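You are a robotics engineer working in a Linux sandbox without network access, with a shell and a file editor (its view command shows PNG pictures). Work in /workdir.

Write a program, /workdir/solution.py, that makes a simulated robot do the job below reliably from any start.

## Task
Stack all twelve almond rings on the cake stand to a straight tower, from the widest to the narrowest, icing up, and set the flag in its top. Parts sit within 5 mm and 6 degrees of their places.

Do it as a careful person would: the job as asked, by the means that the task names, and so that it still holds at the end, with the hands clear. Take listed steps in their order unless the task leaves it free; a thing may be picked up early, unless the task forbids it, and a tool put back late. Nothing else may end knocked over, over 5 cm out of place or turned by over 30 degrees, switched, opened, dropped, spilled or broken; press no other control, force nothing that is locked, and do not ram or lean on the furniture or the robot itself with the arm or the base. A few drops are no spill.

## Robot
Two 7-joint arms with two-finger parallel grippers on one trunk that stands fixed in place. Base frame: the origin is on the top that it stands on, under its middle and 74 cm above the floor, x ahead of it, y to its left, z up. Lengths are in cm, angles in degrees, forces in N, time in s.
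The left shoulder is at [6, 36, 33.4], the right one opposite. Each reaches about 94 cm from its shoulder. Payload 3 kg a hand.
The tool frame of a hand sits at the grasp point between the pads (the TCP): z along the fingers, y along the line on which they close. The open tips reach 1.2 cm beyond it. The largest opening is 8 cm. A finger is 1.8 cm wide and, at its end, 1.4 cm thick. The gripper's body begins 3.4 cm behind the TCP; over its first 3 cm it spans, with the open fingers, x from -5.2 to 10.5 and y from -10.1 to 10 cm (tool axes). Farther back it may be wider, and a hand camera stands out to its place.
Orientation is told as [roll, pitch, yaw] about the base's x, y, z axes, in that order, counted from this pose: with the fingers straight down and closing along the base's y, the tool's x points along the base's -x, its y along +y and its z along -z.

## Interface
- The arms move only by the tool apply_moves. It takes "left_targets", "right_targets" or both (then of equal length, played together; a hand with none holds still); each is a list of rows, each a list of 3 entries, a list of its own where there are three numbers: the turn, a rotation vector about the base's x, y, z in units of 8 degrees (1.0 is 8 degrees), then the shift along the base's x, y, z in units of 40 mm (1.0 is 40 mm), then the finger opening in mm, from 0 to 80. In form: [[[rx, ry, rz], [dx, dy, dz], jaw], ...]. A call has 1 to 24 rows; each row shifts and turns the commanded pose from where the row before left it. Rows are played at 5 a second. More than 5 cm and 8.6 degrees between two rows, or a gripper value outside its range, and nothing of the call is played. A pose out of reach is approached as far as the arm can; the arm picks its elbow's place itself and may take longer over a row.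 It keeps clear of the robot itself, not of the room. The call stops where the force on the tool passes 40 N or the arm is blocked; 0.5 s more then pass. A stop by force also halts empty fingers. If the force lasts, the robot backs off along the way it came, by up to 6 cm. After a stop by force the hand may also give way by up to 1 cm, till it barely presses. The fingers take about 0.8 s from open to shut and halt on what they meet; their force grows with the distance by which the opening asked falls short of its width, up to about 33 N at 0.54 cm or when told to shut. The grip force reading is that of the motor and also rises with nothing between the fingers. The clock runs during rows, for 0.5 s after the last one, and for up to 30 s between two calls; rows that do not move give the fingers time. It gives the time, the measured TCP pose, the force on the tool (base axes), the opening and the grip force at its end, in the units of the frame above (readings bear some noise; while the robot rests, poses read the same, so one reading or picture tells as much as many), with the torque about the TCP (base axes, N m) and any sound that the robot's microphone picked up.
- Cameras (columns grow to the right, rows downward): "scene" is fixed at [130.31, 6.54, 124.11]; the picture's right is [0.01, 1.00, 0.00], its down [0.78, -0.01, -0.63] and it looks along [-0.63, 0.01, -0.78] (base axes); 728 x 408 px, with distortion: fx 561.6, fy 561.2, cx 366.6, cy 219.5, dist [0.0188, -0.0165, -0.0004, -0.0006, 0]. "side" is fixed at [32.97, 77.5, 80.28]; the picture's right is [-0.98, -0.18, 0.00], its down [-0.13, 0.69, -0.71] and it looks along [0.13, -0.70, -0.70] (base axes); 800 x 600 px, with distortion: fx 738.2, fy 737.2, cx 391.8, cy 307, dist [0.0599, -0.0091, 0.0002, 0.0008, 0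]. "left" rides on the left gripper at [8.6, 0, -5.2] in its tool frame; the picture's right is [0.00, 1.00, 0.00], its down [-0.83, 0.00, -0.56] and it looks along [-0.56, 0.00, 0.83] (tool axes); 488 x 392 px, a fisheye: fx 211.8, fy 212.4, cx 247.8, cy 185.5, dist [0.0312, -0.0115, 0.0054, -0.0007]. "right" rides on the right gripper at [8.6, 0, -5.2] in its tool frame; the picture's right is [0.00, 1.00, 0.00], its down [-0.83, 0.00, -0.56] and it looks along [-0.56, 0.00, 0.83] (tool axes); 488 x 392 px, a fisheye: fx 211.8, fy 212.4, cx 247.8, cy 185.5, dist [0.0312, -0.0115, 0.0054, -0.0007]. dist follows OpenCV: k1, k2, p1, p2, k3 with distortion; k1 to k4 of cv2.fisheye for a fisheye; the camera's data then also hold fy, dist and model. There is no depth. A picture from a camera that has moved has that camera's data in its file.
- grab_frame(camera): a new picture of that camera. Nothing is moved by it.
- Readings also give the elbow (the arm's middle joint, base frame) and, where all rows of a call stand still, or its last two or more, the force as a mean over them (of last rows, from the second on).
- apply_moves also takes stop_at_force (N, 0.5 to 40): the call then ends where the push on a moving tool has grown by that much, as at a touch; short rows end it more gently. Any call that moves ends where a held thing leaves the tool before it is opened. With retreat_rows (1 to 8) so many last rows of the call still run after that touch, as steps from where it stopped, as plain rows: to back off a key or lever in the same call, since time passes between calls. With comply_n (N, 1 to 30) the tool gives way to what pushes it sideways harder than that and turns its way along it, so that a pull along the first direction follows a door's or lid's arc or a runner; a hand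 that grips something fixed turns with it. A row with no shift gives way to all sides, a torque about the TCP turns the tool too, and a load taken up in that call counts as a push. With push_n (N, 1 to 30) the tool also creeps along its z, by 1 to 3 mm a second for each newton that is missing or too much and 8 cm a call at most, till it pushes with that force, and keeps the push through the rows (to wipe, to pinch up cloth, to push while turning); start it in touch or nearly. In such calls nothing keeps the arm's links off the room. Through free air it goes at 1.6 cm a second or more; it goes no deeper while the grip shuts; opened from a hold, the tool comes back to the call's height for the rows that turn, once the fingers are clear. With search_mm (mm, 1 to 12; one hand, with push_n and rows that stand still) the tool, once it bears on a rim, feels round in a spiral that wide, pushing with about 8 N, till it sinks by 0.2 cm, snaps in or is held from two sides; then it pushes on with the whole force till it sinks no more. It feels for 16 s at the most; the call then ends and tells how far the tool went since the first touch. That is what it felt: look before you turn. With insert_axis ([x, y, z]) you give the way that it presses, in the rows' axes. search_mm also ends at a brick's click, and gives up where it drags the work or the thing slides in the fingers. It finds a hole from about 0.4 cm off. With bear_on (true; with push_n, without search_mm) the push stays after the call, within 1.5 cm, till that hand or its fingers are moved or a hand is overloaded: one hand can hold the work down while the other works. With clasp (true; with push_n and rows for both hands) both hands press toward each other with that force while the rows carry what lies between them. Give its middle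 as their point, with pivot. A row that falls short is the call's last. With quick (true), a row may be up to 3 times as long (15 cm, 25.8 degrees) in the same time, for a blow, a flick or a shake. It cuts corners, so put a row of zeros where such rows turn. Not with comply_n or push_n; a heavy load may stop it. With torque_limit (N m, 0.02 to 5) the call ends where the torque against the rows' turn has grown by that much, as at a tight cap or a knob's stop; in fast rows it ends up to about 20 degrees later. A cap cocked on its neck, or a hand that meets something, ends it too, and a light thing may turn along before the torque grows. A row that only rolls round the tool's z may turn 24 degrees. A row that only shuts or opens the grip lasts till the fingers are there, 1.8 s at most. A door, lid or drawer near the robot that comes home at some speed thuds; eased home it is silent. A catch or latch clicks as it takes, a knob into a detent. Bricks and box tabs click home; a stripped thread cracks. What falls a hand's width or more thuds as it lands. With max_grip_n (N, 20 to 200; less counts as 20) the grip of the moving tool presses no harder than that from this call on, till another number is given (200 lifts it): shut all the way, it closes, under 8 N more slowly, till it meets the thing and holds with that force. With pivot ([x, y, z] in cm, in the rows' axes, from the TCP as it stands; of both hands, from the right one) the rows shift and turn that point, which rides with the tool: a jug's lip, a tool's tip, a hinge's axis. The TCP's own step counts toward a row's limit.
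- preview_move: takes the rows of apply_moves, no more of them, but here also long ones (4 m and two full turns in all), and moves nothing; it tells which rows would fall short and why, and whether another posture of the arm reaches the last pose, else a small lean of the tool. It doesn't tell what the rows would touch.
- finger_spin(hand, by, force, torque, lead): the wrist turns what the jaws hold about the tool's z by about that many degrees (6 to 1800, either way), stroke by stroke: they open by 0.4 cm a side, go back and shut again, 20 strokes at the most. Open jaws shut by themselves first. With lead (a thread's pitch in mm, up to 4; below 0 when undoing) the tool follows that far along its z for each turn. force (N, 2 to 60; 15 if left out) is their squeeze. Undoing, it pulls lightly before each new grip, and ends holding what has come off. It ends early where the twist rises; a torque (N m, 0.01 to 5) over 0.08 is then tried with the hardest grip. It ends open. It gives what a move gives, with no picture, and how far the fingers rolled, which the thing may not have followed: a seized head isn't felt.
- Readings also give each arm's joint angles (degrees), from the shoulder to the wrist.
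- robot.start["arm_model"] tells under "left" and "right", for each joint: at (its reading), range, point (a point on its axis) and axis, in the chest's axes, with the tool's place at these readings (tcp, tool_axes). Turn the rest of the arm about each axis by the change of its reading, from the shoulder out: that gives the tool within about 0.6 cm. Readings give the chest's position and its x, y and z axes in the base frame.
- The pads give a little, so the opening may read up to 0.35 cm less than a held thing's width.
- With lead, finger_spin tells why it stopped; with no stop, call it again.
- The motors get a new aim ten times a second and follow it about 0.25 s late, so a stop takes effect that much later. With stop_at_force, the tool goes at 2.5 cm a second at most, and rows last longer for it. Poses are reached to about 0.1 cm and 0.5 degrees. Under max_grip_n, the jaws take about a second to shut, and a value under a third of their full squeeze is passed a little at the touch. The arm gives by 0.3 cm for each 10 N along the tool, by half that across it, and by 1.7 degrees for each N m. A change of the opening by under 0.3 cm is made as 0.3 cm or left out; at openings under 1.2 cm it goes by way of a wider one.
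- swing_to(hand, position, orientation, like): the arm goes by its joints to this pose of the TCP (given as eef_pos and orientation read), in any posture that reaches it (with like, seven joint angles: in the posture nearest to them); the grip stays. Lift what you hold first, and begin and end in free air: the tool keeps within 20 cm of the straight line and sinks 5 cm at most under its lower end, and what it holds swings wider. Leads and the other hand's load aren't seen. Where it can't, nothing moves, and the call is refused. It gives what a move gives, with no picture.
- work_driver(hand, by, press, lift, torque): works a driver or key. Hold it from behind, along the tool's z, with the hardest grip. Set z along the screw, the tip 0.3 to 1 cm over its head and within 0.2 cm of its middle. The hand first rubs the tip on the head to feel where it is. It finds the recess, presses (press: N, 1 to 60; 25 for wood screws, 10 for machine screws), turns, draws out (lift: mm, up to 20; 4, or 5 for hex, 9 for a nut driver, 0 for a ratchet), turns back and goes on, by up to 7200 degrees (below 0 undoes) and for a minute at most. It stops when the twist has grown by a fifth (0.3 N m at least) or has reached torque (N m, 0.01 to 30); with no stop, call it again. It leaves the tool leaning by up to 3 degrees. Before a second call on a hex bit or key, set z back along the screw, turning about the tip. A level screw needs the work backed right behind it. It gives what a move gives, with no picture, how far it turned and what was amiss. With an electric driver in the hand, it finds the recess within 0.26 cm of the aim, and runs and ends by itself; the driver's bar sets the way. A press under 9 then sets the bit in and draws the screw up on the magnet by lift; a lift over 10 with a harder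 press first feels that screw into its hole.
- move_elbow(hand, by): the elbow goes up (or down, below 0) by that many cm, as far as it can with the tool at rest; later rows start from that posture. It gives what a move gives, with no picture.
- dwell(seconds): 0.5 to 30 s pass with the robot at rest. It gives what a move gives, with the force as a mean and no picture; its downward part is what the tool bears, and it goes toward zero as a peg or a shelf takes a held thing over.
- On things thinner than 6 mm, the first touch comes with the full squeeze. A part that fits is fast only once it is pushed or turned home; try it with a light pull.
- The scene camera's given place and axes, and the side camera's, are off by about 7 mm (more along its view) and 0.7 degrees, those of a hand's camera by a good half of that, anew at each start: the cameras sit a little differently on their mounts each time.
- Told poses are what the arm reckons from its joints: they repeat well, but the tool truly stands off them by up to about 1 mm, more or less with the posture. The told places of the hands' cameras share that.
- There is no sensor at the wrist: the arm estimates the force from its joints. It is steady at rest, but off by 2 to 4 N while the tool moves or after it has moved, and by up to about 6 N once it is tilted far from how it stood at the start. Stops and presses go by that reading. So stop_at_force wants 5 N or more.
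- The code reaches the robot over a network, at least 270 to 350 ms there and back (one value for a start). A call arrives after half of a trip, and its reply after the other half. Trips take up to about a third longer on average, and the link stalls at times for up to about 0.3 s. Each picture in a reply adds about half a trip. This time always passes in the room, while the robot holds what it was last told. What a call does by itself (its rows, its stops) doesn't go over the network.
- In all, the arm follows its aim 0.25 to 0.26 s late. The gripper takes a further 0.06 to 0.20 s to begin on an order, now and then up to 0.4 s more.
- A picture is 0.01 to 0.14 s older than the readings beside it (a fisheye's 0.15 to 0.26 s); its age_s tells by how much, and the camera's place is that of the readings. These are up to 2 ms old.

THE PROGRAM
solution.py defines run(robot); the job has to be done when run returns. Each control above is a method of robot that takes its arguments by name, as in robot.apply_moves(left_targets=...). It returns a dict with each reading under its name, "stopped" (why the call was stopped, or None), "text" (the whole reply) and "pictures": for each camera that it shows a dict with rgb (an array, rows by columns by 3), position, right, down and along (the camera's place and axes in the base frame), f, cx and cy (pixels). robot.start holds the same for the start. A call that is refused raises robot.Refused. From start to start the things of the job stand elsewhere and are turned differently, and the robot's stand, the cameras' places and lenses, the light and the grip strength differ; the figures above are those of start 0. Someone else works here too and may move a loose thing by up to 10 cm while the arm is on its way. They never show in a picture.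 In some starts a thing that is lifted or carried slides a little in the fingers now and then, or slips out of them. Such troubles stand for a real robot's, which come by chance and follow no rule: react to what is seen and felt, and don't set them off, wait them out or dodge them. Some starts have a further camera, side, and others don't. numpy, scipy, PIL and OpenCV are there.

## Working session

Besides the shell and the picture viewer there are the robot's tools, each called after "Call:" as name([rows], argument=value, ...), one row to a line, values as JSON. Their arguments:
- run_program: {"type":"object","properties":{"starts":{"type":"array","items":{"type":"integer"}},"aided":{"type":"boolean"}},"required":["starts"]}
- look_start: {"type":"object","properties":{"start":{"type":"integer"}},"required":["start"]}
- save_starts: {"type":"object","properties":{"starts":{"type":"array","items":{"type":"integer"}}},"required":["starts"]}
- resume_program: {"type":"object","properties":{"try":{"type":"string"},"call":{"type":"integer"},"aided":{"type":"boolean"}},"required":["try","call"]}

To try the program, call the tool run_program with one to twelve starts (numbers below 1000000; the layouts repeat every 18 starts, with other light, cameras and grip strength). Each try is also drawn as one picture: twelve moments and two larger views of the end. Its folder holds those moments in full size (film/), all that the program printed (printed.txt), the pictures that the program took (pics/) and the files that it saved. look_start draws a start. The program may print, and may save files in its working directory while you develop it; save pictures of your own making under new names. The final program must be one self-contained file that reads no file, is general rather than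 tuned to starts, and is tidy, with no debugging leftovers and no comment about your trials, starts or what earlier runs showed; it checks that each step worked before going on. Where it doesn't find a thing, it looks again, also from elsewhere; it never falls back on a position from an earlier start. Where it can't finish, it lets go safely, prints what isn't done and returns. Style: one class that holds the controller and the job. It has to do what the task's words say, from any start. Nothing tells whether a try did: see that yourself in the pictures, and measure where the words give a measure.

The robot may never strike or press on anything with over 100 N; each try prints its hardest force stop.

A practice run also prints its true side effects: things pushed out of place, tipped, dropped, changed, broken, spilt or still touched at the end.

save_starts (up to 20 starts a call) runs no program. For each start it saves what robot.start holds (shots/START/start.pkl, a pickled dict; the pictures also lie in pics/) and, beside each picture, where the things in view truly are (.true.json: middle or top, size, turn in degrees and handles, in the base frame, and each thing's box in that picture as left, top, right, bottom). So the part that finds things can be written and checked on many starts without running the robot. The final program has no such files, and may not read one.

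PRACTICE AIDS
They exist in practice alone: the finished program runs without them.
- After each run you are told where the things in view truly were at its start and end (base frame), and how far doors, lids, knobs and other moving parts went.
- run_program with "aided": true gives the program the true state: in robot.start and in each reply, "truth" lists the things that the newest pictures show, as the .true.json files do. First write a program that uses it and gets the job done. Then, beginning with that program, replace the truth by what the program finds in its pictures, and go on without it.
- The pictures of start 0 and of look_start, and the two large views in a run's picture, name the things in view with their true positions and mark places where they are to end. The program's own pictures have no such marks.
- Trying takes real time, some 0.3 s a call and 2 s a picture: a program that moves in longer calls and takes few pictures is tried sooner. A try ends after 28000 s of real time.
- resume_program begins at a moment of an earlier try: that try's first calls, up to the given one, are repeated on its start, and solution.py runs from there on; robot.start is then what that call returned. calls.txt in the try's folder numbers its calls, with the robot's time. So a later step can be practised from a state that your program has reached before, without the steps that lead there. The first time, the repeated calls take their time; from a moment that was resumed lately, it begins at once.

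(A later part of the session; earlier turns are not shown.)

```bash
cd /workdir/dev; wc -l p1_vision.py p2_job.py p3_dev.py e15.py; cat mk.sh; cat p1_vision.py
```

```text
  565 p1_vision.py
  724 p2_job.py
   67 p3_dev.py
   22 e15.py
 1378 total
#!/bin/bash
cd /workdir/dev
if [ "$1" = final ]; then cat p1_vision.py p2_job.py > ../solution.py; else cat p1_vision.py p2_job.py p3_dev.py $1 > ../solution.py; fi
python3 -c "import ast;ast.parse(open('/workdir/solution.py').read())" && wc -l ../solution.py
"""Stacks twelve almond rings on the cake stand and sets the flag in the top.

All things are measured with a hand camera: a ring by its zigzag of icing, the
stand by its two blue circles, the flag by its marzipan foot and its cross.
Lengths are in cm and angles in degrees; a pose is a 4 x 4 matrix in the base frame.
"""
from contextlib import suppress
from functools import lru_cache
from itertools import product
from types import SimpleNamespace

import cv2
import numpy as np
from scipy.ndimage import maximum_filter1d
from scipy.spatial.transform import Rotation

# Rings. The frame of a ring lies in its middle, with z toward the icing.
DIAMETERS = [round(14.0 - 0.8 * k, 1) for k in range(12)]
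RING_HEIGHT = 1.3
WALL = 1.6
TRAY_FLOOR = 0.4
TRAY_RIM = 1.3
ICING_PITCH = 1.85
# Half a tooth of icing, from its inner tip outward: radius from the ring's edge, and height.
ICING_RADIUS = [-1.07, -0.975, -0.62, -0.235, 0.0, 0.02, 0.0]
ICING_HEIGHT = [0.655, 0.655, 0.655, 0.54, 0.23, -0.2, -0.35]
TOOTH_SAMPLES = 12

# Cake stand. Its frame lies in the middle of its top.
STAND_RADIUS = 9.5
STAND_TOP = 3.4
STAND_CIRCLES = (7.41, 9.01)
STAND = "stand"

# Flag. Its frame lies in the middle of the marzipan, with z up the stick and x along the cloth.
MARZIPAN_RADIUS = 1.56
MARZIPAN_HALF_HEIGHT = 1.1
MARZIPAN_ROUNDING = 0.62
PEG_TIP = 1.57
PEG_SINKS = 1.0
STICK_TOP = 6.03
CLOTH_X = (0.15, 4.9)
CLOTH_Z = (2.8, 5.75)
FLAG_HEIGHT = TRAY_FLOOR + PEG_TIP
FLAG = "flag"

# Hand, in the tool frame.
TOOL_DOWN = np.diag([-1.0, 1.0, -1.0])
FINGER_TIP = 1.2
FINGER_HALF_WIDTH = 0.9
FINGER_THICKNESS = 1.4
PALM = -3.4
CAMERA = np.array([8.6, 0.0, -5.2])
CAMERA_AXIS = np.array([-0.56, 0.0, 0.83])
SIDES = ("left", "right")

# Handling.
WIDEST_HELD_OUTSIDE = 7.6
GRIP_FORCE = 8.0
PAD_STIFFNESS = 60.0
TIP_ROOM = 0.2
HOVER = 1.5
OVERLOOK = 9.0
SIDE_ROOM = 2.5
HEAD_ROOM = 1.3
PLACE_TOLERANCE = 0.33
MOST_TRIES = 8

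# Scores from which a thing counts as seen.
RING_CLEAR = 0.85
RING_SEEN = 0.7
RING_FOLLOWED = 0.62
STAND_SEEN = 0.7
STAND_FOLLOWED = 0.5
CLOTH_SEEN = 0.12

MAP_CELL = 0.125
UP = np.array([0.0, 0.0, 1.0])


# ---------------------------------------------------------------- geometry

def turn(vector):
    """Rotation matrix of a rotation vector in degrees."""
    return Rotation.from_rotvec(vector, degrees=True).as_matrix()


def turn_between(start, end):
    """Rotation vector in degrees that takes one rotation matrix to another."""
    return Rotation.from_matrix(end @ start.T).as_rotvec(degrees=True)


def frame(position=(0, 0, 0), rotation=np.eye(3)):
    pose = np.eye(4)
    pose[:3, :3], pose[:3, 3] = rotation, position
    return pose


def shifted(pose, shift):
    return frame(pose[:3, 3] + shift, pose[:3, :3])


def backed(pose, distance):
    """A tool pose drawn back along its fingers."""
    return pose @ frame(-UP * distance)


def tipped(pose, angles):
    """The pose tipped by each of these angles, toward all sides."""
    return [pose @ frame(rotation=turn(heading(direction) * angle))
            for angle in angles for direction in np.arange(0, 360, 600 / max(angle, 1))]


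def placed(pose, points):
    return points @ pose[:3, :3].T + pose[:3, 3]


def heading(angle):
    """Level unit vectors at these angles from the x axis."""
    angle = np.radians(angle)
    return np.stack([np.cos(angle), np.sin(angle), np.zeros_like(angle)], -1)


def bearing(vector):
    return np.degrees(np.arctan2(vector[1], vector[0]))


def wrapped(angle):
    return (angle + 180) % 360 - 180


def unit(vectors):
    return vectors / (np.linalg.norm(vectors, axis=-1, keepdims=True) + 1e-12)


def tilt_of(pose):
    return np.degrees(np.arccos(np.clip(pose[2, 2], -1, 1)))


def levelled(pose):
    """The pose with its z axis turned upright by the shortest way."""
    return frame(pose[:3, 3], turn(unit(np.cross(pose[:3, 2], UP)) * tilt_of(pose)) @ pose[:3, :3])


def level_distance(a, b):
    return np.linalg.norm(a[:2, 3] - b[:2, 3])


def grid(*values):
    return np.array(list(product(*values)), float)


# ---------------------------------------------------------------- pictures

def blurred(image, sigma):
    return cv2.GaussianBlur(image, (0, 0), sigma)


def make_view(picture, tool, opening):
    """A hand camera's picture with maps of its white lines on brown, its blue lines on white and its colours."""
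    red, green, blue = (picture["rgb"][..., k].astype(np.float32) for k in range(3))
    disc = cv2.getStructuringElement(cv2.MORPH_ELLIPSE, (9, 9))
    light = blurred(red, 3) + 15
    warmth = blurred((red - blue) / (red + 10), 0.7)
    brown = np.clip((cv2.morphologyEx(warmth, cv2.MORPH_CLOSE, disc) - 0.05) / 0.15, 0, 1)
    white = np.clip((0.45 - cv2.morphologyEx(warmth, cv2.MORPH_CLOSE, disc)) / 0.15, 0, 1)
    pale = (blue - 0.4 * red) / 0.6
    icing = 2 * brown * (blurred(pale, 0.8) - blurred(pale, 2)) / light
    circles = 2 * white * (blurred(red, 2.5) - blurred(red, 1)) / light
    red, green, blue = (blurred(channel, 0.7) for channel in (red, green, blue))
    total = red + green + blue + 20
    rosiness = red + blue - 2 * green
    pink = (rosiness > 0.11 * total) & (blue - green > -0.05 * total) & (red > blue)
    pink &= rosiness > 0.5 * cv2.dilate(rosiness * pink, np.ones((7, 7)))
    view = SimpleNamespace(
        told_centre=np.array(picture["position"], float),
        told_axes=np.array([picture["right"], picture["down"], picture["along"]], float),
        focal=np.array([picture["f"], picture["fy"]]), middle=np.array([picture["cx"], picture["cy"]]),
        distortion=np.array(picture["dist"], float), size=np.array(red.shape[::-1]), tool=tool, opening=opening,
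        icing=icing, circles=circles, red=red,
        pink=cv2.morphologyEx(pink.astype(np.uint8), cv2.MORPH_OPEN, np.ones((3, 3))),
        blueness=(blue - red) / total, yellowness=(2 * green - red - blue) / total)
    return mounted(view, np.zeros(6))


def mounted(view, mount):
    """Corrects a view for how the camera sits on its mount (a turn and a shift in its own axes)."""
    view.centre = view.told_centre + mount[3:] @ view.told_axes
    view.axes = turn(mount[:3]).T @ view.told_axes
    return view


def project(view, points):
    local = (points - view.centre) @ view.axes.T
    off_axis = np.hypot(local[..., 0], local[..., 1]) + 1e-9
    angle = np.minimum(np.arctan2(off_axis, local[..., 2]), 1.6)
    bent = angle * np.polyval(np.r_[view.distortion[::-1], 1], angle ** 2)
    return local[..., :2] * (bent / off_axis)[..., None] * view.focal + view.middle


def ray(view, pixel):
    plane = (np.asarray(pixel, float) - view.middle) / view.focal
    bent = angle = np.linalg.norm(plane)
    for _ in range(6):
        angle = bent / np.polyval(np.r_[view.distortion[::-1], 1], angle ** 2)
    return np.r_[unit(plane) * np.sin(angle), np.cos(angle)] @ view.axes


def lookup(image, pixels):
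    """Interpolated values of an image at a two-dimensional array of pixels."""
    return cv2.remap(image, pixels.astype(np.float32), None, cv2.INTER_LINEAR)


def in_picture(view, pixels, border=4):
    inside = ((pixels >= border) & (pixels < view.size - border)).all(-1)
    return inside & (np.linalg.norm(pixels - view.middle, axis=-1) < 0.485 * view.size[0] - border)


def in_sight(view, points, screens=()):
    """Which points show in the picture, hidden neither by the hand nor by the (diameter, pose) rings."""
    seen = in_picture(view, project(view, points))
    to_tool = np.linalg.inv(view.tool)
    eye = placed(to_tool, view.centre)
    sight = placed(to_tool, points) - eye + 1e-9
    half = view.opening / 2
    boxes = [((-6, -10.5, -15), (2.4, 10.5, PALM + 0.2))]
    for side in (-1, 1):
        boxes.append(((-1, side * (half - 0.05), -1.2), (1, side * (half + 1.55), 1.3)))
        boxes.append(((-1.2, side * (half + 0.5), PALM), (1.2, side * (half + 2.9), -0.6)))
    for box in boxes:
        cuts = (np.array(box)[:, None] - eye) / sight
        enter, leave = cuts.min(0).max(-1), cuts.max(0).min(-1)
        seen &= (enter > leave) | (enter > 1) | (leave < 0)
    for diameter, pose in screens:
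        to_ring = np.linalg.inv(pose)
        eye = placed(to_ring, view.centre)
        sight = placed(to_ring, points) - eye
        for height in (-0.45, 0.0, 0.5):
            share = (height - eye[2]) / (sight[:, 2] + 1e-9)
            radius = np.linalg.norm(eye[:2] + share[:, None] * sight[:, :2], axis=1)
            seen &= (share < 0) | (share > 1) | (abs(radius - (diameter - WALL) / 2) > WALL / 2 + 0.05)
    return seen


def plane_map(view, image, plane, half_span):
    """The image as it looks on a square of the plane's x and y; nil where that is out of the picture."""
    steps = np.arange(-round(half_span / MAP_CELL), round(half_span / MAP_CELL) + 1) * MAP_CELL
    x, y = np.meshgrid(steps, steps)
    pixels = project(view, placed(plane, np.stack([x, y, np.zeros_like(x)], -1)))
    return lookup(image, pixels) * in_picture(view, pixels), steps


# ---------------------------------------------------------------- line patterns: icing and circles

def teeth_of(diameter):
    return round(np.pi * diameter / ICING_PITCH)


@lru_cache(None)
def icing_pattern(diameter):
    """Points along a ring's icing, with the points halfway between its lines as 'blank'."""
    teeth = teeth_of(diameter)
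    knots = np.linspace(0, 0.5, len(ICING_RADIUS))

    def curve(phase):
        fold = abs(phase % 1 - 0.5)
        radius = diameter / 2 + np.interp(fold, knots, ICING_RADIUS)
        return radius[:, None] * heading(phase * 360 / teeth) + np.interp(fold, knots, ICING_HEIGHT)[:, None] * UP

    phase = (np.arange(teeth * TOOTH_SAMPLES) + 0.5) / TOOTH_SAMPLES
    points = curve(phase)
    outward = heading(phase * 360 / teeth)
    normals = unit(points - outward * (diameter - WALL) / 2 + points[:, 2:] * UP)
    gap = np.where(abs(phase % 1 - 0.5) < 0.25, np.round(phase), np.floor(phase) + 0.5)
    blank = np.linalg.norm(points[:, :2], axis=1)[:, None] * heading(gap * 360 / teeth) + points[:, 2:] * UP
    return SimpleNamespace(image="icing", points=points, tangents=unit(curve(phase + 0.01) - points),
                           normals=normals, blank=blank, group=np.floor(phase).astype(int))


@lru_cache(None)
def stand_pattern():
    angles = np.tile(np.arange(0.0, 360, 3), 2)
    radii = np.repeat(STAND_CIRCLES, len(angles) // 2)[:, None]
    return SimpleNamespace(image="circles", points=radii * heading(angles), tangents=heading(angles + 90),
                           normals=np.tile(UP, (len(angles), 1)), blank=np.mean(STAND_CIRCLES) * heading(angles),
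                           group=(angles // 15).astype(int))


def facing(view, pattern, pose, screens):
    points = placed(pose, pattern.points)
    toward = (unit(view.centre - points) * (pattern.normals @ pose[:3, :3].T)).sum(1)
    return np.flatnonzero((toward > 0.25) & in_sight(view, points, screens))


def trace(view, pattern, pose, reach, screens=()):
    """Looks across the pattern's lines for their crests: the points that found one, its pixel and direction."""
    index = facing(view, pattern, pose, screens)
    if not len(index):
        return np.zeros((0, 3)), np.zeros((0, 2)), np.zeros((0, 2))
    points = placed(pose, pattern.points[index])
    pixels = project(view, points)
    across = unit(project(view, points + 0.02 * pattern.tangents[index] @ pose[:3, :3].T) - pixels)[:, ::-1] * [1, -1]
    offsets = np.arange(-reach, reach + 0.1, 0.5)
    profile = lookup(getattr(view, pattern.image), pixels[:, None] + offsets[:, None] * across[:, None])
    crest = np.argmax(profile * (1 - 0.3 * (offsets / reach) ** 2), 1).clip(1, len(offsets) - 2)
    before, top, after = (profile[np.arange(len(index)), crest + k] for k in (-1, 0, 1))
    bend = np.maximum(2 * top - before - after, 1e-6)
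    found = (top > 0.07) & (abs(after - before) < 3 * bend)
    pixels += (offsets[crest] + 0.25 * (after - before) / bend)[:, None] * across
    return pattern.points[index][found], pixels[found], across[found]


def misfit(view, points, pixels, across):
    """Distances in pixels of points from their crests, and how they change as the points move."""
    now = project(view, points)
    slopes = [((project(view, points + 1e-3 * axis) - now) * across).sum(1) * 1e3 for axis in np.eye(3)]
    return ((now - pixels) * across).sum(1), np.stack(slopes, 1)


def motion_slopes(slopes, levers, rotation):
    """Slopes for a turn in degrees and a shift, both in the axes of the given rotation."""
    return np.hstack([np.radians(np.cross(levers, slopes)) @ rotation, slopes @ rotation])


def robust_step(errors, slopes, drift, spread, scale):
    """Least-squares step that discounts stray errors and keeps the drift within its spread."""
    step = np.zeros(len(spread))
    stiffness = (0.7 / np.asarray(spread)) ** 2
    for _ in range(4):
        weighted = slopes.T / (1 + ((errors + slopes @ step) / scale) ** 2)
        step = -np.linalg.solve(weighted @ slopes + np.diag(stiffness), weighted @ errors + stiffness * drift)
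    return step


def fit_pose(view, pattern, guess, spread, screens=()):
    """Moves a pose till the pattern's lines lie on their crests in the picture."""
    pose = guess
    for reach in (4, 3, 2, 1.5, 1.5):
        local, pixels, across = trace(view, pattern, pose, reach, screens)
        if len(local) < 12:
            break
        points = placed(pose, local)
        errors, slopes = misfit(view, points, pixels, across)
        moved = np.linalg.inv(guess) @ pose
        drift = np.r_[turn_between(np.eye(3), moved[:3, :3]), moved[:3, 3]]
        step = robust_step(errors, motion_slopes(slopes, points - pose[:3, 3], pose[:3, :3]), drift, spread, reach / 3)
        pose = pose @ frame(step[3:], turn(step[:3]))
    return pose


def match(view, pattern, pose, screens=(), least_shown=0.2):
    """The share of the pattern's lines that stands out, from -1 to 1; nil where too little of it is in sight."""
    index = facing(view, pattern, pose, screens)
    groups = np.bincount(pattern.group[index], minlength=pattern.group.max() + 1) >= 4
    if groups.sum() < max(3, least_shown * len(groups)):
        return 0.0
    pixels = project(view, placed(pose, np.stack([pattern.points[index], pattern.blank[index]])))
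    line, blank = lookup(getattr(view, pattern.image), pixels)
    return float(np.clip((line - blank) / 0.04, -1, 1).mean())


def closeness(view, pattern, pose, screens=()):
    """The share of the pattern's points in sight that lie right on a crest."""
    local, pixels, across = trace(view, pattern, pose, 2, screens)
    points = placed(pose, local)
    errors = ((project(view, points) - pixels) * across).sum(1)
    close = abs(errors) < 0.5 + 0.03 * view.focal[0] / np.linalg.norm(points - view.centre, axis=1)
    return close.sum() / max(len(facing(view, pattern, pose, screens)), 1)


def peaks(response, steps, count, border):
    """The strongest local maxima of a map that keep a distance from its border, as (size, x, y, value)."""
    within = abs(steps) <= steps[-1] - border
    size = (abs(response) * within * within[:, None]).astype(np.float32)
    rows, columns = np.nonzero((size >= cv2.dilate(size, np.ones((9, 9)))) & (size > 0))
    order = np.argsort(-size[rows, columns])[:count]
    return [(size[r, c], steps[c], steps[r], response[r, c]) for r, c in zip(rows[order], columns[order])]


def polar_cells(radius):
    steps = np.arange(-round(radius / MAP_CELL), round(radius / MAP_CELL) + 1) * MAP_CELL
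    return np.hypot(steps, steps[:, None]), np.arctan2(steps[:, None], steps)


def correlate(image, kernel):
    kernel = (kernel / abs(kernel).sum()).astype(np.float32)
    return cv2.filter2D(image.astype(np.float32), -1, kernel, borderType=cv2.BORDER_CONSTANT)


def ring_guesses(icing_map, steps, plane, diameter, count):
    """Poses on a plane where the icing has this ring's number of teeth, as (strength, pose)."""
    teeth = teeth_of(diameter)
    radius, angle = polar_cells(diameter / 2)
    inward = radius - diameter / 2
    weight = np.cos(np.interp(inward, ICING_RADIUS[:5], np.arange(5) * np.pi / 6)) * (inward > -1.2) * (inward < -0.1)
    response = (correlate(icing_map, weight * np.cos(teeth * angle))
                + 1j * correlate(icing_map, weight * np.sin(teeth * angle)))
    return [(size, plane @ frame((x, y, -ICING_HEIGHT[0]), turn(UP * np.angle(-value, deg=True) / teeth)))
            for size, x, y, value in peaks(response, steps, count, diameter / 2)]


def fit_ring(view, diameter, guess, screens=(), least_shown=0.2):
    """How well a ring matches near a guess, and its pose."""
    pattern = icing_pattern(diameter)
    pose = fit_pose(view, pattern, guess, (15, 15, 20, 2, 2, 1), screens)
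    score = match(view, pattern, pose, screens, least_shown)
    return (score + closeness(view, pattern, pose, screens)) / 2 if score > 0 else 0.0, pose


def refit_ring(view, diameter, guess, screens=(), least_shown=0.2):
    """Like fit_ring, but starts again from nudged poses while the match is poor."""
    best = fit_ring(view, diameter, guess, screens, least_shown)
    for nudge in np.random.default_rng(0).normal(size=(24, 6)):
        if best[0] > RING_CLEAR:
            break
        nudged = best[1] @ frame(0.12 * nudge[:3], turn(1.5 * nudge[3:]))
        best = max(best, fit_ring(view, diameter, nudged, screens, least_shown), key=lambda fit: fit[0])
    return best


def find_ring(view, diameter, around, span, screens=(), least_shown=0.2):
    """Searches for a ring within a span of each of the given poses, in their planes."""
    guesses = []
    for pose in around:
        plane = pose @ frame(UP * ICING_HEIGHT[0])
        guesses += ring_guesses(*plane_map(view, view.icing, plane, diameter / 2 + span), plane, diameter, 2)
    guesses.sort(key=lambda guess: -guess[0])
    fits = [fit_ring(view, diameter, pose, screens, least_shown) for _, pose in guesses[:30]]
    fits.sort(key=lambda fit: -fit[0])
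    fits = [refit_ring(view, diameter, pose, screens, least_shown) for _, pose in fits[:3]]
    return max(fits, key=lambda fit: fit[0], default=(0.0, around[0]))


def resting_poses(diameter, near, floor):
    """Poses in which a ring can rest on a floor near a point, level or leaning on something."""
    return [shifted(pose, (x, y, floor + RING_HEIGHT / 2 + diameter / 2 * np.sin(np.radians(tilt_of(pose)))))
            for x, y in grid((-7, 0, 7), (-7, 0, 7)) for pose in tipped(frame((*near[:2], 0)), (0, 12, 24, 36, 48))]


def fit_stand(view, guess, screens=(), height_spread=0.005):
    pose = fit_pose(view, stand_pattern(), guess, (0.001, 0.001, 0.001, 2, 2, height_spread), screens)
    return match(view, stand_pattern(), pose, screens), pose


def find_stand(view, middle, span):
    """Searches for the stand at three heights, since a camera that isn't yet checked sees it too high or low."""
    radius, _ = polar_cells(STAND_RADIUS)
    lines, gap = (sum(np.exp(-((radius - r) / 0.2) ** 2) for r in radii)
                  for radii in (STAND_CIRCLES, [np.mean(STAND_CIRCLES)]))
    fits = []
    for height in (0, -0.8, 0.8):
        plane = frame((middle[0], middle[1], STAND_TOP + height))
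        circle_map, steps = plane_map(view, view.circles, plane, span + STAND_RADIUS)
        response = np.maximum(correlate(circle_map, lines - 2 * gap), 0)
        fits += [fit_stand(view, shifted(plane, (x, y, 0)), height_spread=1)
                 for _, x, y, _ in peaks(response, steps, 3, STAND_RADIUS)]
    return max(fits, key=lambda fit: fit[0], default=(0.0, None))


def fit_mount(mount, bodies, sightings):
    """Camera mount that makes (view, body, traced lines) sightings of the bodies agree with one another."""
    bodies = list(bodies)
    spread = np.r_[[1.0] * 3, [0.7] * 3, np.tile((3, 3, 20, 2, 2, 1), len(bodies))]
    for scale in (6, 3, 1, 0.6, 0.5):
        errors, slopes = [], []
        for view, body, (local, pixels, across) in sightings:
            points = placed(bodies[body], local)
            error, slope = misfit(mounted(view, mount), points, pixels, across)
            row = np.zeros((len(error), len(spread)))
            row[:, :6] = -motion_slopes(slope, points - view.centre, view.told_axes.T)
            row[:, 6 + 6 * body:12 + 6 * body] = motion_slopes(slope, points - bodies[body][:3, 3], bodies[body][:3, :3])
            errors.append(error)
            slopes.append(row)
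        drift = np.r_[mount, np.zeros(len(spread) - 6)]
        step = robust_step(np.concatenate(errors), np.vstack(slopes), drift, spread, scale).reshape(-1, 6)
        mount = mount + step[0]
        bodies = [pose @ frame(move[3:], turn(move[:3])) for pose, move in zip(bodies, step[1:])]
    return mount, bodies, float(np.median(abs(np.concatenate(errors))))


# ---------------------------------------------------------------- the flag

OUTLINE_DIRECTIONS = heading(np.arange(0.0, 360, 15))[:, :2]


@lru_cache(None)
def marzipan_surface():
    arc = heading(np.arange(-90.0, 91, 15) + 1e-6)
    radius = MARZIPAN_RADIUS - MARZIPAN_ROUNDING * (1 - arc[:, 0])
    height = np.sign(arc[:, 1]) * (MARZIPAN_HALF_HEIGHT - MARZIPAN_ROUNDING) + MARZIPAN_ROUNDING * arc[:, 1]
    return (radius[:, None, None] * heading(np.arange(0.0, 360, 10)) + height[:, None, None] * UP).reshape(-1, 3)


def pink_blobs(view):
    """Round pink patches that lie wholly in the picture, as (rough middle in space, outline)."""
    count, labels = cv2.connectedComponents(cv2.dilate(view.pink, np.ones((11, 11))))
    blobs = []
    for label in range(1, count):
        pixels = np.argwhere(labels * view.pink == label)[:, ::-1]
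        if len(pixels) < 60 or not in_picture(view, pixels, 2).all():
            continue
        outline = (pixels @ OUTLINE_DIRECTIONS.T).max(0) + 0.3
        widths = outline[:12] + outline[12:]
        if widths.min() < 0.6 * widths.max() or len(pixels) < 0.55 * widths.mean() ** 2:
            continue
        middle = OUTLINE_DIRECTIONS.T @ outline / 12
        rims = [ray(view, middle + direction * widths[k % 12] / 2) for k, direction in enumerate(OUTLINE_DIRECTIONS)]
        sine = np.linalg.norm(np.cross(rims, ray(view, middle)), axis=1).mean()
        blobs.append((view.centre + ray(view, middle) * MARZIPAN_RADIUS / sine, outline))
    return blobs


def fit_marzipan(outlines, guess, spread):
    """Shifts the flag's pose till the marzipan has these (view, outline); also gives the error in pixels."""
    def errors_at(pose):
        points = placed(pose, marzipan_surface())
        return np.concatenate([(project(view, points) @ OUTLINE_DIRECTIONS.T).max(0) - outline
                               for view, outline in outlines])

    pose = guess
    for scale in (8, 3, 1, 0.7, 0.7):
        errors = errors_at(pose)
        slopes = np.stack([(errors_at(shifted(pose, 0.01 * axis)) - errors) / 0.01 for axis in np.eye(3)], 1)
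        pose = shifted(pose, robust_step(errors, slopes, pose[:3, 3] - guess[:3, 3], spread, scale))
    return pose, float(np.median(abs(errors_at(pose))))


@lru_cache(None)
def cloth_points():
    """Points on the blue fields of the cloth, on its yellow cross and just outside it."""
    def on_cloth(shares):
        return np.stack([CLOTH_X[0] + shares[:, 0] * np.ptp(CLOTH_X), np.zeros(len(shares)),
                         CLOTH_Z[0] + shares[:, 1] * np.ptp(CLOTH_Z)], 1)

    fields = grid((0.05, 0.25, 0.5, 0.72, 0.95), (0.08, 0.31, 0.69, 0.92))
    cross = np.vstack([grid((0.1, 0.6, 0.9), [0.5]), grid([0.375], (0.15, 0.5, 0.85))])
    outside = np.vstack([grid((0.1, 0.6, 0.9), (-0.15, 1.15)), grid((-0.13, 1.1), (0.2, 0.8))])
    return on_cloth(fields), on_cloth(cross), on_cloth(outside)


def cloth_scores(views, position, rotations):
    """How like the flag's cloth the pictures look for each of these rotations, from about 0 to 1."""
    scores = np.zeros(len(rotations))
    for view in views:
        blue = np.clip((view.blueness + 0.02) / 0.14, 0, 1)
        yellow = np.clip(view.yellowness / 0.1, 0, 1)
        fields, cross, outside = (project(view, position + np.einsum("rij,pj->rpi", rotations, points))
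                                  for points in cloth_points())
        scores += (lookup(blue, fields).mean(1) + 0.5 * lookup(yellow - blue, cross).mean(1)
                   - 0.5 * lookup(blue, outside).mean(1))
    return scores / (1.5 * len(views))


def fit_cloth(views, position, upright):
    """The flag's rotation about its marzipan, among upright ones or all, and its score."""
    if upright:
        rotations = turn(np.arange(0.0, 360)[:, None] * UP)
    else:
        rotations = Rotation.random(30000, random_state=0).as_matrix()
    scores = cloth_scores(views, position, rotations)
    for step in () if upright else (4, 2, 1):
        nudges = turn(grid(*[np.arange(-2, 3) * step] * 3))
        rotations = (nudges[:, None] @ rotations[np.argsort(-scores)[:12]]).reshape(-1, 3, 3)
        scores = cloth_scores(views, position, rotations)
    return rotations[np.argmax(scores)], float(scores.max())
```

```bash
cd /workdir/dev; sed -n 1,380p p2_job.py
```

```text
# ---------------------------------------------------------------- the hand and the room it needs

def hand_rotation(yaw, lean=0.0, roll=0.0):
    """Fingers down at this yaw; a lean above nil lifts the camera's side, a roll tips the hand sideways."""
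    return turn(UP * yaw) @ turn((roll, lean, 0.0)) @ TOOL_DOWN


def hand_angles(rotation):
    """The yaw, lean and roll of a hand's rotation."""
    upright = levelled(frame(rotation=rotation @ TOOL_DOWN))[:3, :3]
    roll, lean, _ = turn_between(np.eye(3), upright.T @ rotation @ TOOL_DOWN)
    return np.array([bearing(upright[:, 0]), lean, roll])


def finger_points(opening):
    faces = opening / 2 + np.array([0.0, FINGER_THICKNESS])
    tips = grid((-FINGER_HALF_WIDTH, 0, FINGER_HALF_WIDTH), np.r_[faces, -faces], [FINGER_TIP])
    return np.vstack([tips, grid((-1.2, 1.2), (-opening / 2 - 2.9, opening / 2 + 2.9), [-0.6])])


@lru_cache(None)
def body_points():
    """Points on the underside of the palm, the camera and the wrist."""
    palm = grid(np.arange(-4.5, 3.1, 1.5), np.linspace(-10, 10, 14), [PALM])
    camera = grid(np.arange(4.5, 10.6, 1.5), (-1.5, 0, 1.5), [PALM])
    return np.vstack([palm, camera, 8 * heading(np.arange(0.0, 360, 15)) - 13 * UP])


def ring_points(diameter):
    return diameter / 2 * heading(np.arange(0.0, 360, 15)) - RING_HEIGHT / 2 * UP


def flag_points():
    foot = MARZIPAN_RADIUS * heading(np.arange(0.0, 360, 45)) - MARZIPAN_HALF_HEIGHT * UP
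    cloth = grid(np.linspace(0, CLOTH_X[1], 7), [0], CLOTH_Z)
    return np.vstack([foot, cloth, np.linspace(-PEG_TIP, STICK_TOP, 9)[:, None] * UP])


def ring_obstacle(diameter, pose):
    """An obstacle is an upright tube: x, y, the radius and half the thickness of its wall, and its top."""
    top = pose[2, 3] + RING_HEIGHT / 2 + diameter / 2 * np.sin(np.radians(max(0, tilt_of(pose) - 3)))
    return pose[0, 3], pose[1, 3], (diameter - WALL) / 2, WALL / 2, top


def gaps(poses, points, obstacles):
    """How far each point of a body lies beside each obstacle and above it, in each of the body's poses."""
    world = np.einsum("nij,pj->npi", poses[:, :3, :3], points) + poses[:, None, :3, 3]
    radius = np.hypot(world[..., :1] - obstacles[:, 0], world[..., 1:2] - obstacles[:, 1])
    return abs(radius - obstacles[:, 2]) - obstacles[:, 3], world[..., 2:] - obstacles[:, 4]


def clearance(poses, points, obstacles):
    return np.maximum(*gaps(poses, points, obstacles)).min((1, 2))


def tightness(room, least, ample):
    """A cost that is nil for ample room and grows to 1 at the least room; less is ruled out."""
    return np.where(room < least, np.inf, np.clip((ample - room) / (ample - least), 0, 1) ** 2)


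def held_width(diameter):
    """The opening at which the pads touch a ring: round its outside if it is small, else across its wall."""
    return diameter - 0.1 if diameter <= WIDEST_HELD_OUTSIDE else 1.53 + 0.4 / (diameter / 2 - WALL)


def ring_grips(diameter):
    """Ways to take a ring, as tool poses in its frame."""
    poses = []
    radii = [0] if diameter <= WIDEST_HELD_OUTSIDE else np.array([-1, 1]) * (diameter - WALL - 0.08) / 2
    for yaw, lean in product(np.arange(0.0, 360, 10), (-14, -7, 0, 14, 28, 42)):
        rotation = hand_rotation(yaw, lean)
        height = TIP_ROOM - RING_HEIGHT / 2 - (finger_points(0)[:12] @ rotation[2]).min()
        poses += [frame(heading(yaw + 90) * radius + UP * height, rotation) for radius in radii]
    return np.array(poses)


def ring_openings(diameter):
    """Choices of (opening, least room beside the fingers, cost) for going down on a ring."""
    width = held_width(diameter)
    if diameter <= WIDEST_HELD_OUTSIDE:
        return [(min(8.0, width + 1.3), 0.1, 0.0), (width + 0.5, 0.0, 1.5)]
    return [(width + 0.8, 0.1, 0.0), (width + 0.17, -0.2, 3.0)]


def flag_grips():
    """Ways to take the flag by its stick, as tool poses in its frame."""
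    return np.array([frame(UP * 4.2, hand_rotation(yaw, lean)) for yaw in (0, 180) for lean in (0, 14)])


def rim_risk(view, poses, opening, diameter, ring):
    """From 0 to 1, how likely the fingers outside a ring are to land on the dark rim of its tray."""
    faces = opening / 2 + np.arange(0.3, 2.2, 0.3)
    points = np.einsum("nij,pj->npi", poses[:, :3, :3], grid((-1.2, 0, 1.2), np.r_[faces, -faces], [0.9]))
    points += poses[:, None, :3, 3]
    outside = np.linalg.norm(points[..., :2] - ring[:2, 3], axis=-1) > diameter / 2 + 0.6
    seen = in_sight(view, points.reshape(-1, 3), [(diameter, ring)]).reshape(outside.shape) & outside
    if not seen.any():
        return np.zeros(len(poses))
    brightness = lookup(view.red, project(view, points))
    darkest = np.where(seen, brightness / np.percentile(brightness[seen], 75), 1).min(1)
    unseen = 1 - seen.sum(1) / np.maximum(outside.sum(1), 1)
    return np.maximum(np.clip((0.65 - darkest) / 0.25, 0, 1), 0.4 * unseen)


# ---------------------------------------------------------------- the job

def label(name):
    return f"{name} cm ring" if name in DIAMETERS else name


class Setback(Exception):
    """A step didn't work; the job goes on from what is seen next."""


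class CakeBuilder:
    """Controls the arm that works, keeps track of where the things are, and does the job."""

    def __init__(self, robot):
        self.robot = robot
        self.reading = robot.start
        self.side = None
        self.aim = None
        self.opening = None
        self.mounts = {side: np.zeros(6) for side in SIDES}
        self.view = None
        self.stand = None
        self.tower = []
        self.loose = {}
        self.last_seen = {}
        self.flag = None
        self.flag_is_set = False
        self.snags = []
        self.load = None
        self.tries = 0

    # ------------------------------------------------------------ arm

    def use(self, side):
        self.side = side
        self.aim, self.opening = self.tool(), min(self.read("width"), 8.0)

    def read(self, name):
        return self.reading[f"{self.side}_{name}"]

    def tool(self):
        rotation = Rotation.from_euler("xyz", self.read("orientation"), degrees=True)
        return frame(self.read("eef_pos"), rotation.as_matrix() @ TOOL_DOWN)

    def shoulder(self, side=None):
        return np.array(self.robot.start["arm_model"][side or self.side]["point"][0]) * (1, 1, 0)

    def easy_yaw(self, position):
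        """The yaw at which the wrist is amid its range, with the hand at this position."""
        arm = self.robot.start["arm_model"][self.side]
        return bearing(position - self.shoulder()) + np.sign(arm["axis"][6][2]) * np.mean(arm["range"][6])

    def twist(self, pose):
        return wrapped(hand_angles(pose[:3, :3])[0] - self.easy_yaw(pose[:3, 3]))

    def crowding(self, poses):
        """By how much the wrist and the palm are too near the feet of the arms and of the trunk."""
        other = SIDES[1 - SIDES.index(self.side)]
        feet = np.array([(*self.shoulder()[:2], 0, 14, 99), (*self.shoulder(other)[:2], 0, 0, 99), (0, 0, 0, -6, 99)])
        wrist = gaps(poses, np.array([-25 * UP]), feet)[0].min((1, 2))
        palm = gaps(poses, body_points()[:-24], feet)[0].min((1, 2))
        return np.maximum(0, 23 - wrist) + 3 * np.maximum(0, 12.5 - palm)

    def strain(self, poses):
        """A cost for tool poses that twist the wrist far, lean the hand or crowd the robot itself."""
        costs = [(self.twist(pose) / 100) ** 4 + (180 - tilt_of(pose)) / 7 for pose in poses]
        return costs + self.crowding(poses)

    def effort(self, poses):
        """The strain of tool poses, with a cost for the turn that leads there."""
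        turning = np.array([abs(self.twist(pose) - self.twist(self.tool())) for pose in poses]) / 90
        return self.strain(poses) + turning

    def rows(self, poses, pace=np.inf, turn_pace=np.inf):
        rows, last = [], self.aim
        for pose in poses:
            shift, rotation = pose[:3, 3] - last[:3, 3], turn_between(last[:3, :3], pose[:3, :3])
            count = int(max(np.linalg.norm(shift) / pace, np.linalg.norm(rotation) / turn_pace)) + 1
            rows += count * [[list(rotation / count / 8), list(shift / count / 4), 10 * self.opening]]
            last = pose
        return rows

    def still(self, count):
        return count * [[[0, 0, 0], [0, 0, 0], 10 * self.opening]]

    def play(self, rows, **options):
        """Plays rows and checks that the tool followed. The aim is kept within the arm's own play of the tool."""
        position, rotation = self.aim[:3, 3], self.aim[:3, :3]
        for row in rows:
            position, rotation = position + 4 * np.array(row[1]), turn(8 * np.array(row[0])) @ rotation
        self.reading = self.robot.apply_moves(**{f"{self.side}_targets": rows}, **options)
        tool = self.tool()
        lag, turn_lag = position - tool[:3, 3], turn_between(tool[:3, :3], rotation)
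        self.aim = frame(tool[:3, 3] + lag.clip(-0.06, 0.06), turn(turn_lag.clip(-0.3, 0.3)) @ tool[:3, :3])
        if self.reading["stopped"] or np.linalg.norm(lag) > 0.7:
            raise Setback(f"the move was cut short ({self.reading['stopped'] or 'out of reach'})")

    def move(self, *poses, pace=3.5, **options):
        """Moves the tool through the poses in straight lines."""
        rows = self.rows(poses, pace, 8.0) + self.still(1)
        for first in range(0, len(rows), 24):
            self.play(rows[first:first + 24], **options)

    def rise(self, height, pace=3.5):
        self.move(shifted(self.aim, UP * height), pace=pace)

    def set_fingers(self, opening, wait=3):
        self.opening = float(np.clip(opening, 0, 8))
        self.play(self.still(wait), max_grip_n=20)
        return self.read("width"), self.read("finger_force")

    def obstacles(self, without=None):
        rings = self.tower + [(diameter, pose) for diameter, (_, pose) in self.loose.items()]
        tubes = [(0, 0, 0, 1000, 0), *self.snags, *(ring_obstacle(*ring) for ring in rings if ring[0] != without)]
        if self.stand is not None:
            tubes.append((*self.stand[:2, 3], 0, STAND_RADIUS, STAND_TOP))
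        if self.flag is not None and without != FLAG:
            tubes += [(x, y, 0, 0.5, z + 0.2) for x, y, z in placed(self.flag.pose, flag_points())]
            tubes.append((*self.flag.pose[:2, 3], 0, MARZIPAN_RADIUS, self.flag.pose[2, 3] + MARZIPAN_HALF_HEIGHT))
            if self.flag.cloth_score < CLOTH_SEEN:
                tubes.append((*self.flag.pose[:2, 3], 0, CLOTH_X[1], self.flag.pose[2, 3] + STICK_TOP))
        return np.array(tubes, float)

    def route(self, goal):
        """Poses from here to the goal, on an arc round the shoulder, that keep the hand and its load above all things."""
        def polar(pose):
            out = pose[:3, 3] - self.shoulder()
            return np.r_[np.hypot(*out[:2]), bearing(out), out[2], self.twist(pose), hand_angles(pose[:3, :3])[1:]]

        start = self.aim
        first, last = polar(start), polar(goal)
        count = int(max(level_distance(start, goal) / 2.6, np.linalg.norm((last - first)[3:]) / 6)) + 2
        poses = []
        for radius, angle, height, twist, lean, roll in np.linspace(first, last, count):
            position = self.shoulder() + radius * heading(angle) + height * UP
            poses.append(frame(position, hand_rotation(twist + self.easy_yaw(position), lean, roll)))
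        poses = np.array(poses)
        points = [body_points(), finger_points(self.opening)]
        if self.load:
            points.append(placed(self.load.pose, self.load.points))
            poses[:, 2, 3] = min(start[2, 3], goal[2, 3])
        beside, above = gaps(poses, np.vstack(points), self.obstacles())
        heights = poses[:, 2, 3] + np.where(beside < SIDE_ROOM, HEAD_ROOM - above, 0).max((1, 2)).clip(0)
        heights = np.r_[start[2, 3], maximum_filter1d(heights, 3), goal[2, 3]]
        heights = np.minimum(np.maximum.accumulate(heights[1:-1]), np.maximum.accumulate(heights[-2:0:-1])[::-1])
        poses[:, 2, 3] = heights
        if start[2, 3] > heights[0]:
            poses[0] = start
        return [*poses, goal]

    def in_reach(self, goal, *beyond):
        route = self.route(goal)
        rows = self.rows([*route[:-1:len(route) // 16 + 1], goal, *beyond])
        return "every row is in reach" in self.robot.preview_move(**{f"{self.side}_targets": rows})["text"]

    def travel(self, goal):
        self.move(*self.route(goal))

    def first_in_reach(self, costs, stations):
        """The index of the cheapest choice whose stations(index) the arm can reach; setbacks shuffle the costs."""
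        costs = costs + 0.7 * self.tries * np.random.default_rng(self.tries).random(len(costs))
        for index in np.argsort(costs)[:120]:
            if np.isfinite(costs[index]) and self.in_reach(*stations(index)):
                return index
        raise Setback("no clear pose is in reach")

    def take_arm(self, side):
        """Parks the other arm high up on its own side, out of the way."""
        self.use(SIDES[1 - SIDES.index(side)])
        outward = 15 * np.sign(self.shoulder()[1])
        self.travel(frame(self.shoulder() + 65 * heading(outward) + 35 * UP, hand_rotation(outward)))
        self.use(side)
        self.opening = 2.4

    # ------------------------------------------------------------ looking

    def look(self):
        picture = self.robot.grab_frame(camera=self.side)["pictures"][self.side]
        self.view = mounted(make_view(picture, self.tool(), self.read("width")), self.mounts[self.side])
        return self.view

    def look_down_at(self, point, height, twists=(0, -50, 50, -100, 100)):
        """Takes a picture from above a point, or from as near to there as the arm gets."""
        inward = unit((self.shoulder() + (30, 0, 0) - point) * (1, 1, 0))
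        poses = []
        for offset, twist in product((0, 7, 14), twists):
            camera = np.r_[point[:2], height] + offset * inward
            rotation = hand_rotation(self.easy_yaw(camera) + twist, 20)
            poses.append(frame(camera - rotation @ CAMERA, rotation))
        poses = np.array(poses)
        costs = np.arange(len(poses)) + 2 * self.crowding(poses) + tightness(self.hand_room(poses), 1.5, 2)
        self.travel(poses[self.first_in_reach(costs, lambda index: [poses[index]])])
        return self.look()

    def hand_room(self, poses):
        return clearance(poses, np.vstack([body_points(), finger_points(self.opening)]), self.obstacles())

    def note_rings(self, view, span):
        """Updates the loose rings from a picture."""
        plane = frame((*view.tool[:2, 3], TRAY_FLOOR + RING_HEIGHT))
        icing_map, steps = plane_map(view, view.icing, plane, span)
        sightings = []
        for diameter in DIAMETERS[len(self.tower):]:
            guesses = [pose for _, pose in ring_guesses(icing_map, steps, plane, diameter, 3)]
            if diameter in self.loose:
                pose = self.loose[diameter][1]
                near = np.linalg.norm(pose[:3, 3] - view.centre) < 28
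                if near and in_sight(view, placed(pose, ring_points(diameter) + UP), self.tower).all():
                    del self.loose[diameter]
                    guesses.append(pose)
            for guess in guesses:
                score, pose = fit_ring(view, diameter, guess, self.tower, least_shown=0.75)
                if score > 0.5 and np.linalg.norm(pose[:3, 3] - view.centre) < 24:
                    score, pose = refit_ring(view, diameter, pose, self.tower, least_shown=0.75)
                sightings.append((score, pose, diameter))
        for sighting in sorted(sightings, key=lambda sighting: -sighting[0]):
            self.note_ring(*sighting)

    def note_ring(self, score, pose, diameter):
        """Records a sighting unless a better one stands for that ring, or for one of a like size at that spot."""
        rivals = [other for other, (_, place) in self.loose.items()
                  if other == diameter or (abs(other - diameter) < 2 and level_distance(pose, place) < 2.5)]
        if score > max([RING_SEEN] + [self.loose[other][0] for other in rivals]):
            self.loose = {other: ring for other, ring in self.loose.items() if other not in rivals}
            self.loose[diameter] = score, pose
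            self.last_seen[diameter] = pose[:3, 3]

    def note_fallen_ring(self, view, diameter, near):
        """Looks near a point for a ring that leans on other things or lies on them."""
        for floor in (TRAY_FLOOR, TRAY_FLOOR + RING_HEIGHT, STAND_TOP):
            if diameter not in self.loose:
                score, pose = find_ring(view, diameter, resting_poses(diameter, near, floor), 4.5, self.tower, 0.5)
                if not self.tower or level_distance(pose, self.stand) > 2.5:
                    self.note_ring(score, pose, diameter)

    def note_flag(self, view):
        """Updates the flag from a picture that shows its marzipan at about the height of the trays."""
        for middle, outline in pink_blobs(view):
            distance = np.linalg.norm(middle - view.centre)
            if abs(middle[2] - FLAG_HEIGHT) > 0.15 * distance or distance > 45:
                continue
            pose, error = fit_marzipan([(view, outline)], frame((*middle[:2], FLAG_HEIGHT)), (9, 9, 0.01))
            rotation, score = fit_cloth([view], pose[:3, 3], upright=True)
            moved = self.flag is None or level_distance(pose, self.flag.pose) > 1.5
            if error < 2.5 and (moved or score > min(self.flag.cloth_score, 2 * CLOTH_SEEN)):
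                self.flag = SimpleNamespace(pose=frame(pose[:3, 3], rotation), cloth_score=score)
                self.last_seen[FLAG] = pose[:3, 3]

    def note_all(self, view, span=34):
        self.note_rings(view, span)
        self.note_flag(view)
        if self.stand is None:
            score, pose = find_stand(view, view.tool[:3, 3], span)
            if score > STAND_SEEN:
                self.stand = frame((*pose[:2, 3], STAND_TOP))
                self.last_seen[STAND] = pose[:3, 3]

    def knows(self, name):
        return {STAND: self.stand is not None, FLAG: self.flag is not None}.get(name, name in self.loose)

    def search(self, name):
        """Looks over the table for a thing, spot by spot outward from where it was last seen."""
        near = self.last_seen.get(name, self.last_seen.get(STAND, np.array([40.0, 0, 0])))
        spots = np.vstack([np.zeros((1, 3)), 22 * heading(np.arange(45.0, 360, 90)),
                           26 * heading(np.arange(0.0, 360, 90)), 44 * heading(np.arange(0.0, 360, 30))]) + near
        if name in self.last_seen:
            spots = np.insert(spots, 1, near + 9 * heading(np.arange(0.0, 360, 120)), axis=0)
        for spot in spots:
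            if self.knows(name):
                return
            if spot[0] < 4 or min(np.linalg.norm((spot - self.shoulder(side))[:2]) for side in SIDES) < 10:
                continue
            with suppress(Setback):
                view = self.look_down_at(spot, 30 + RING_HEIGHT * max(0, len(self.tower) - 8))
```

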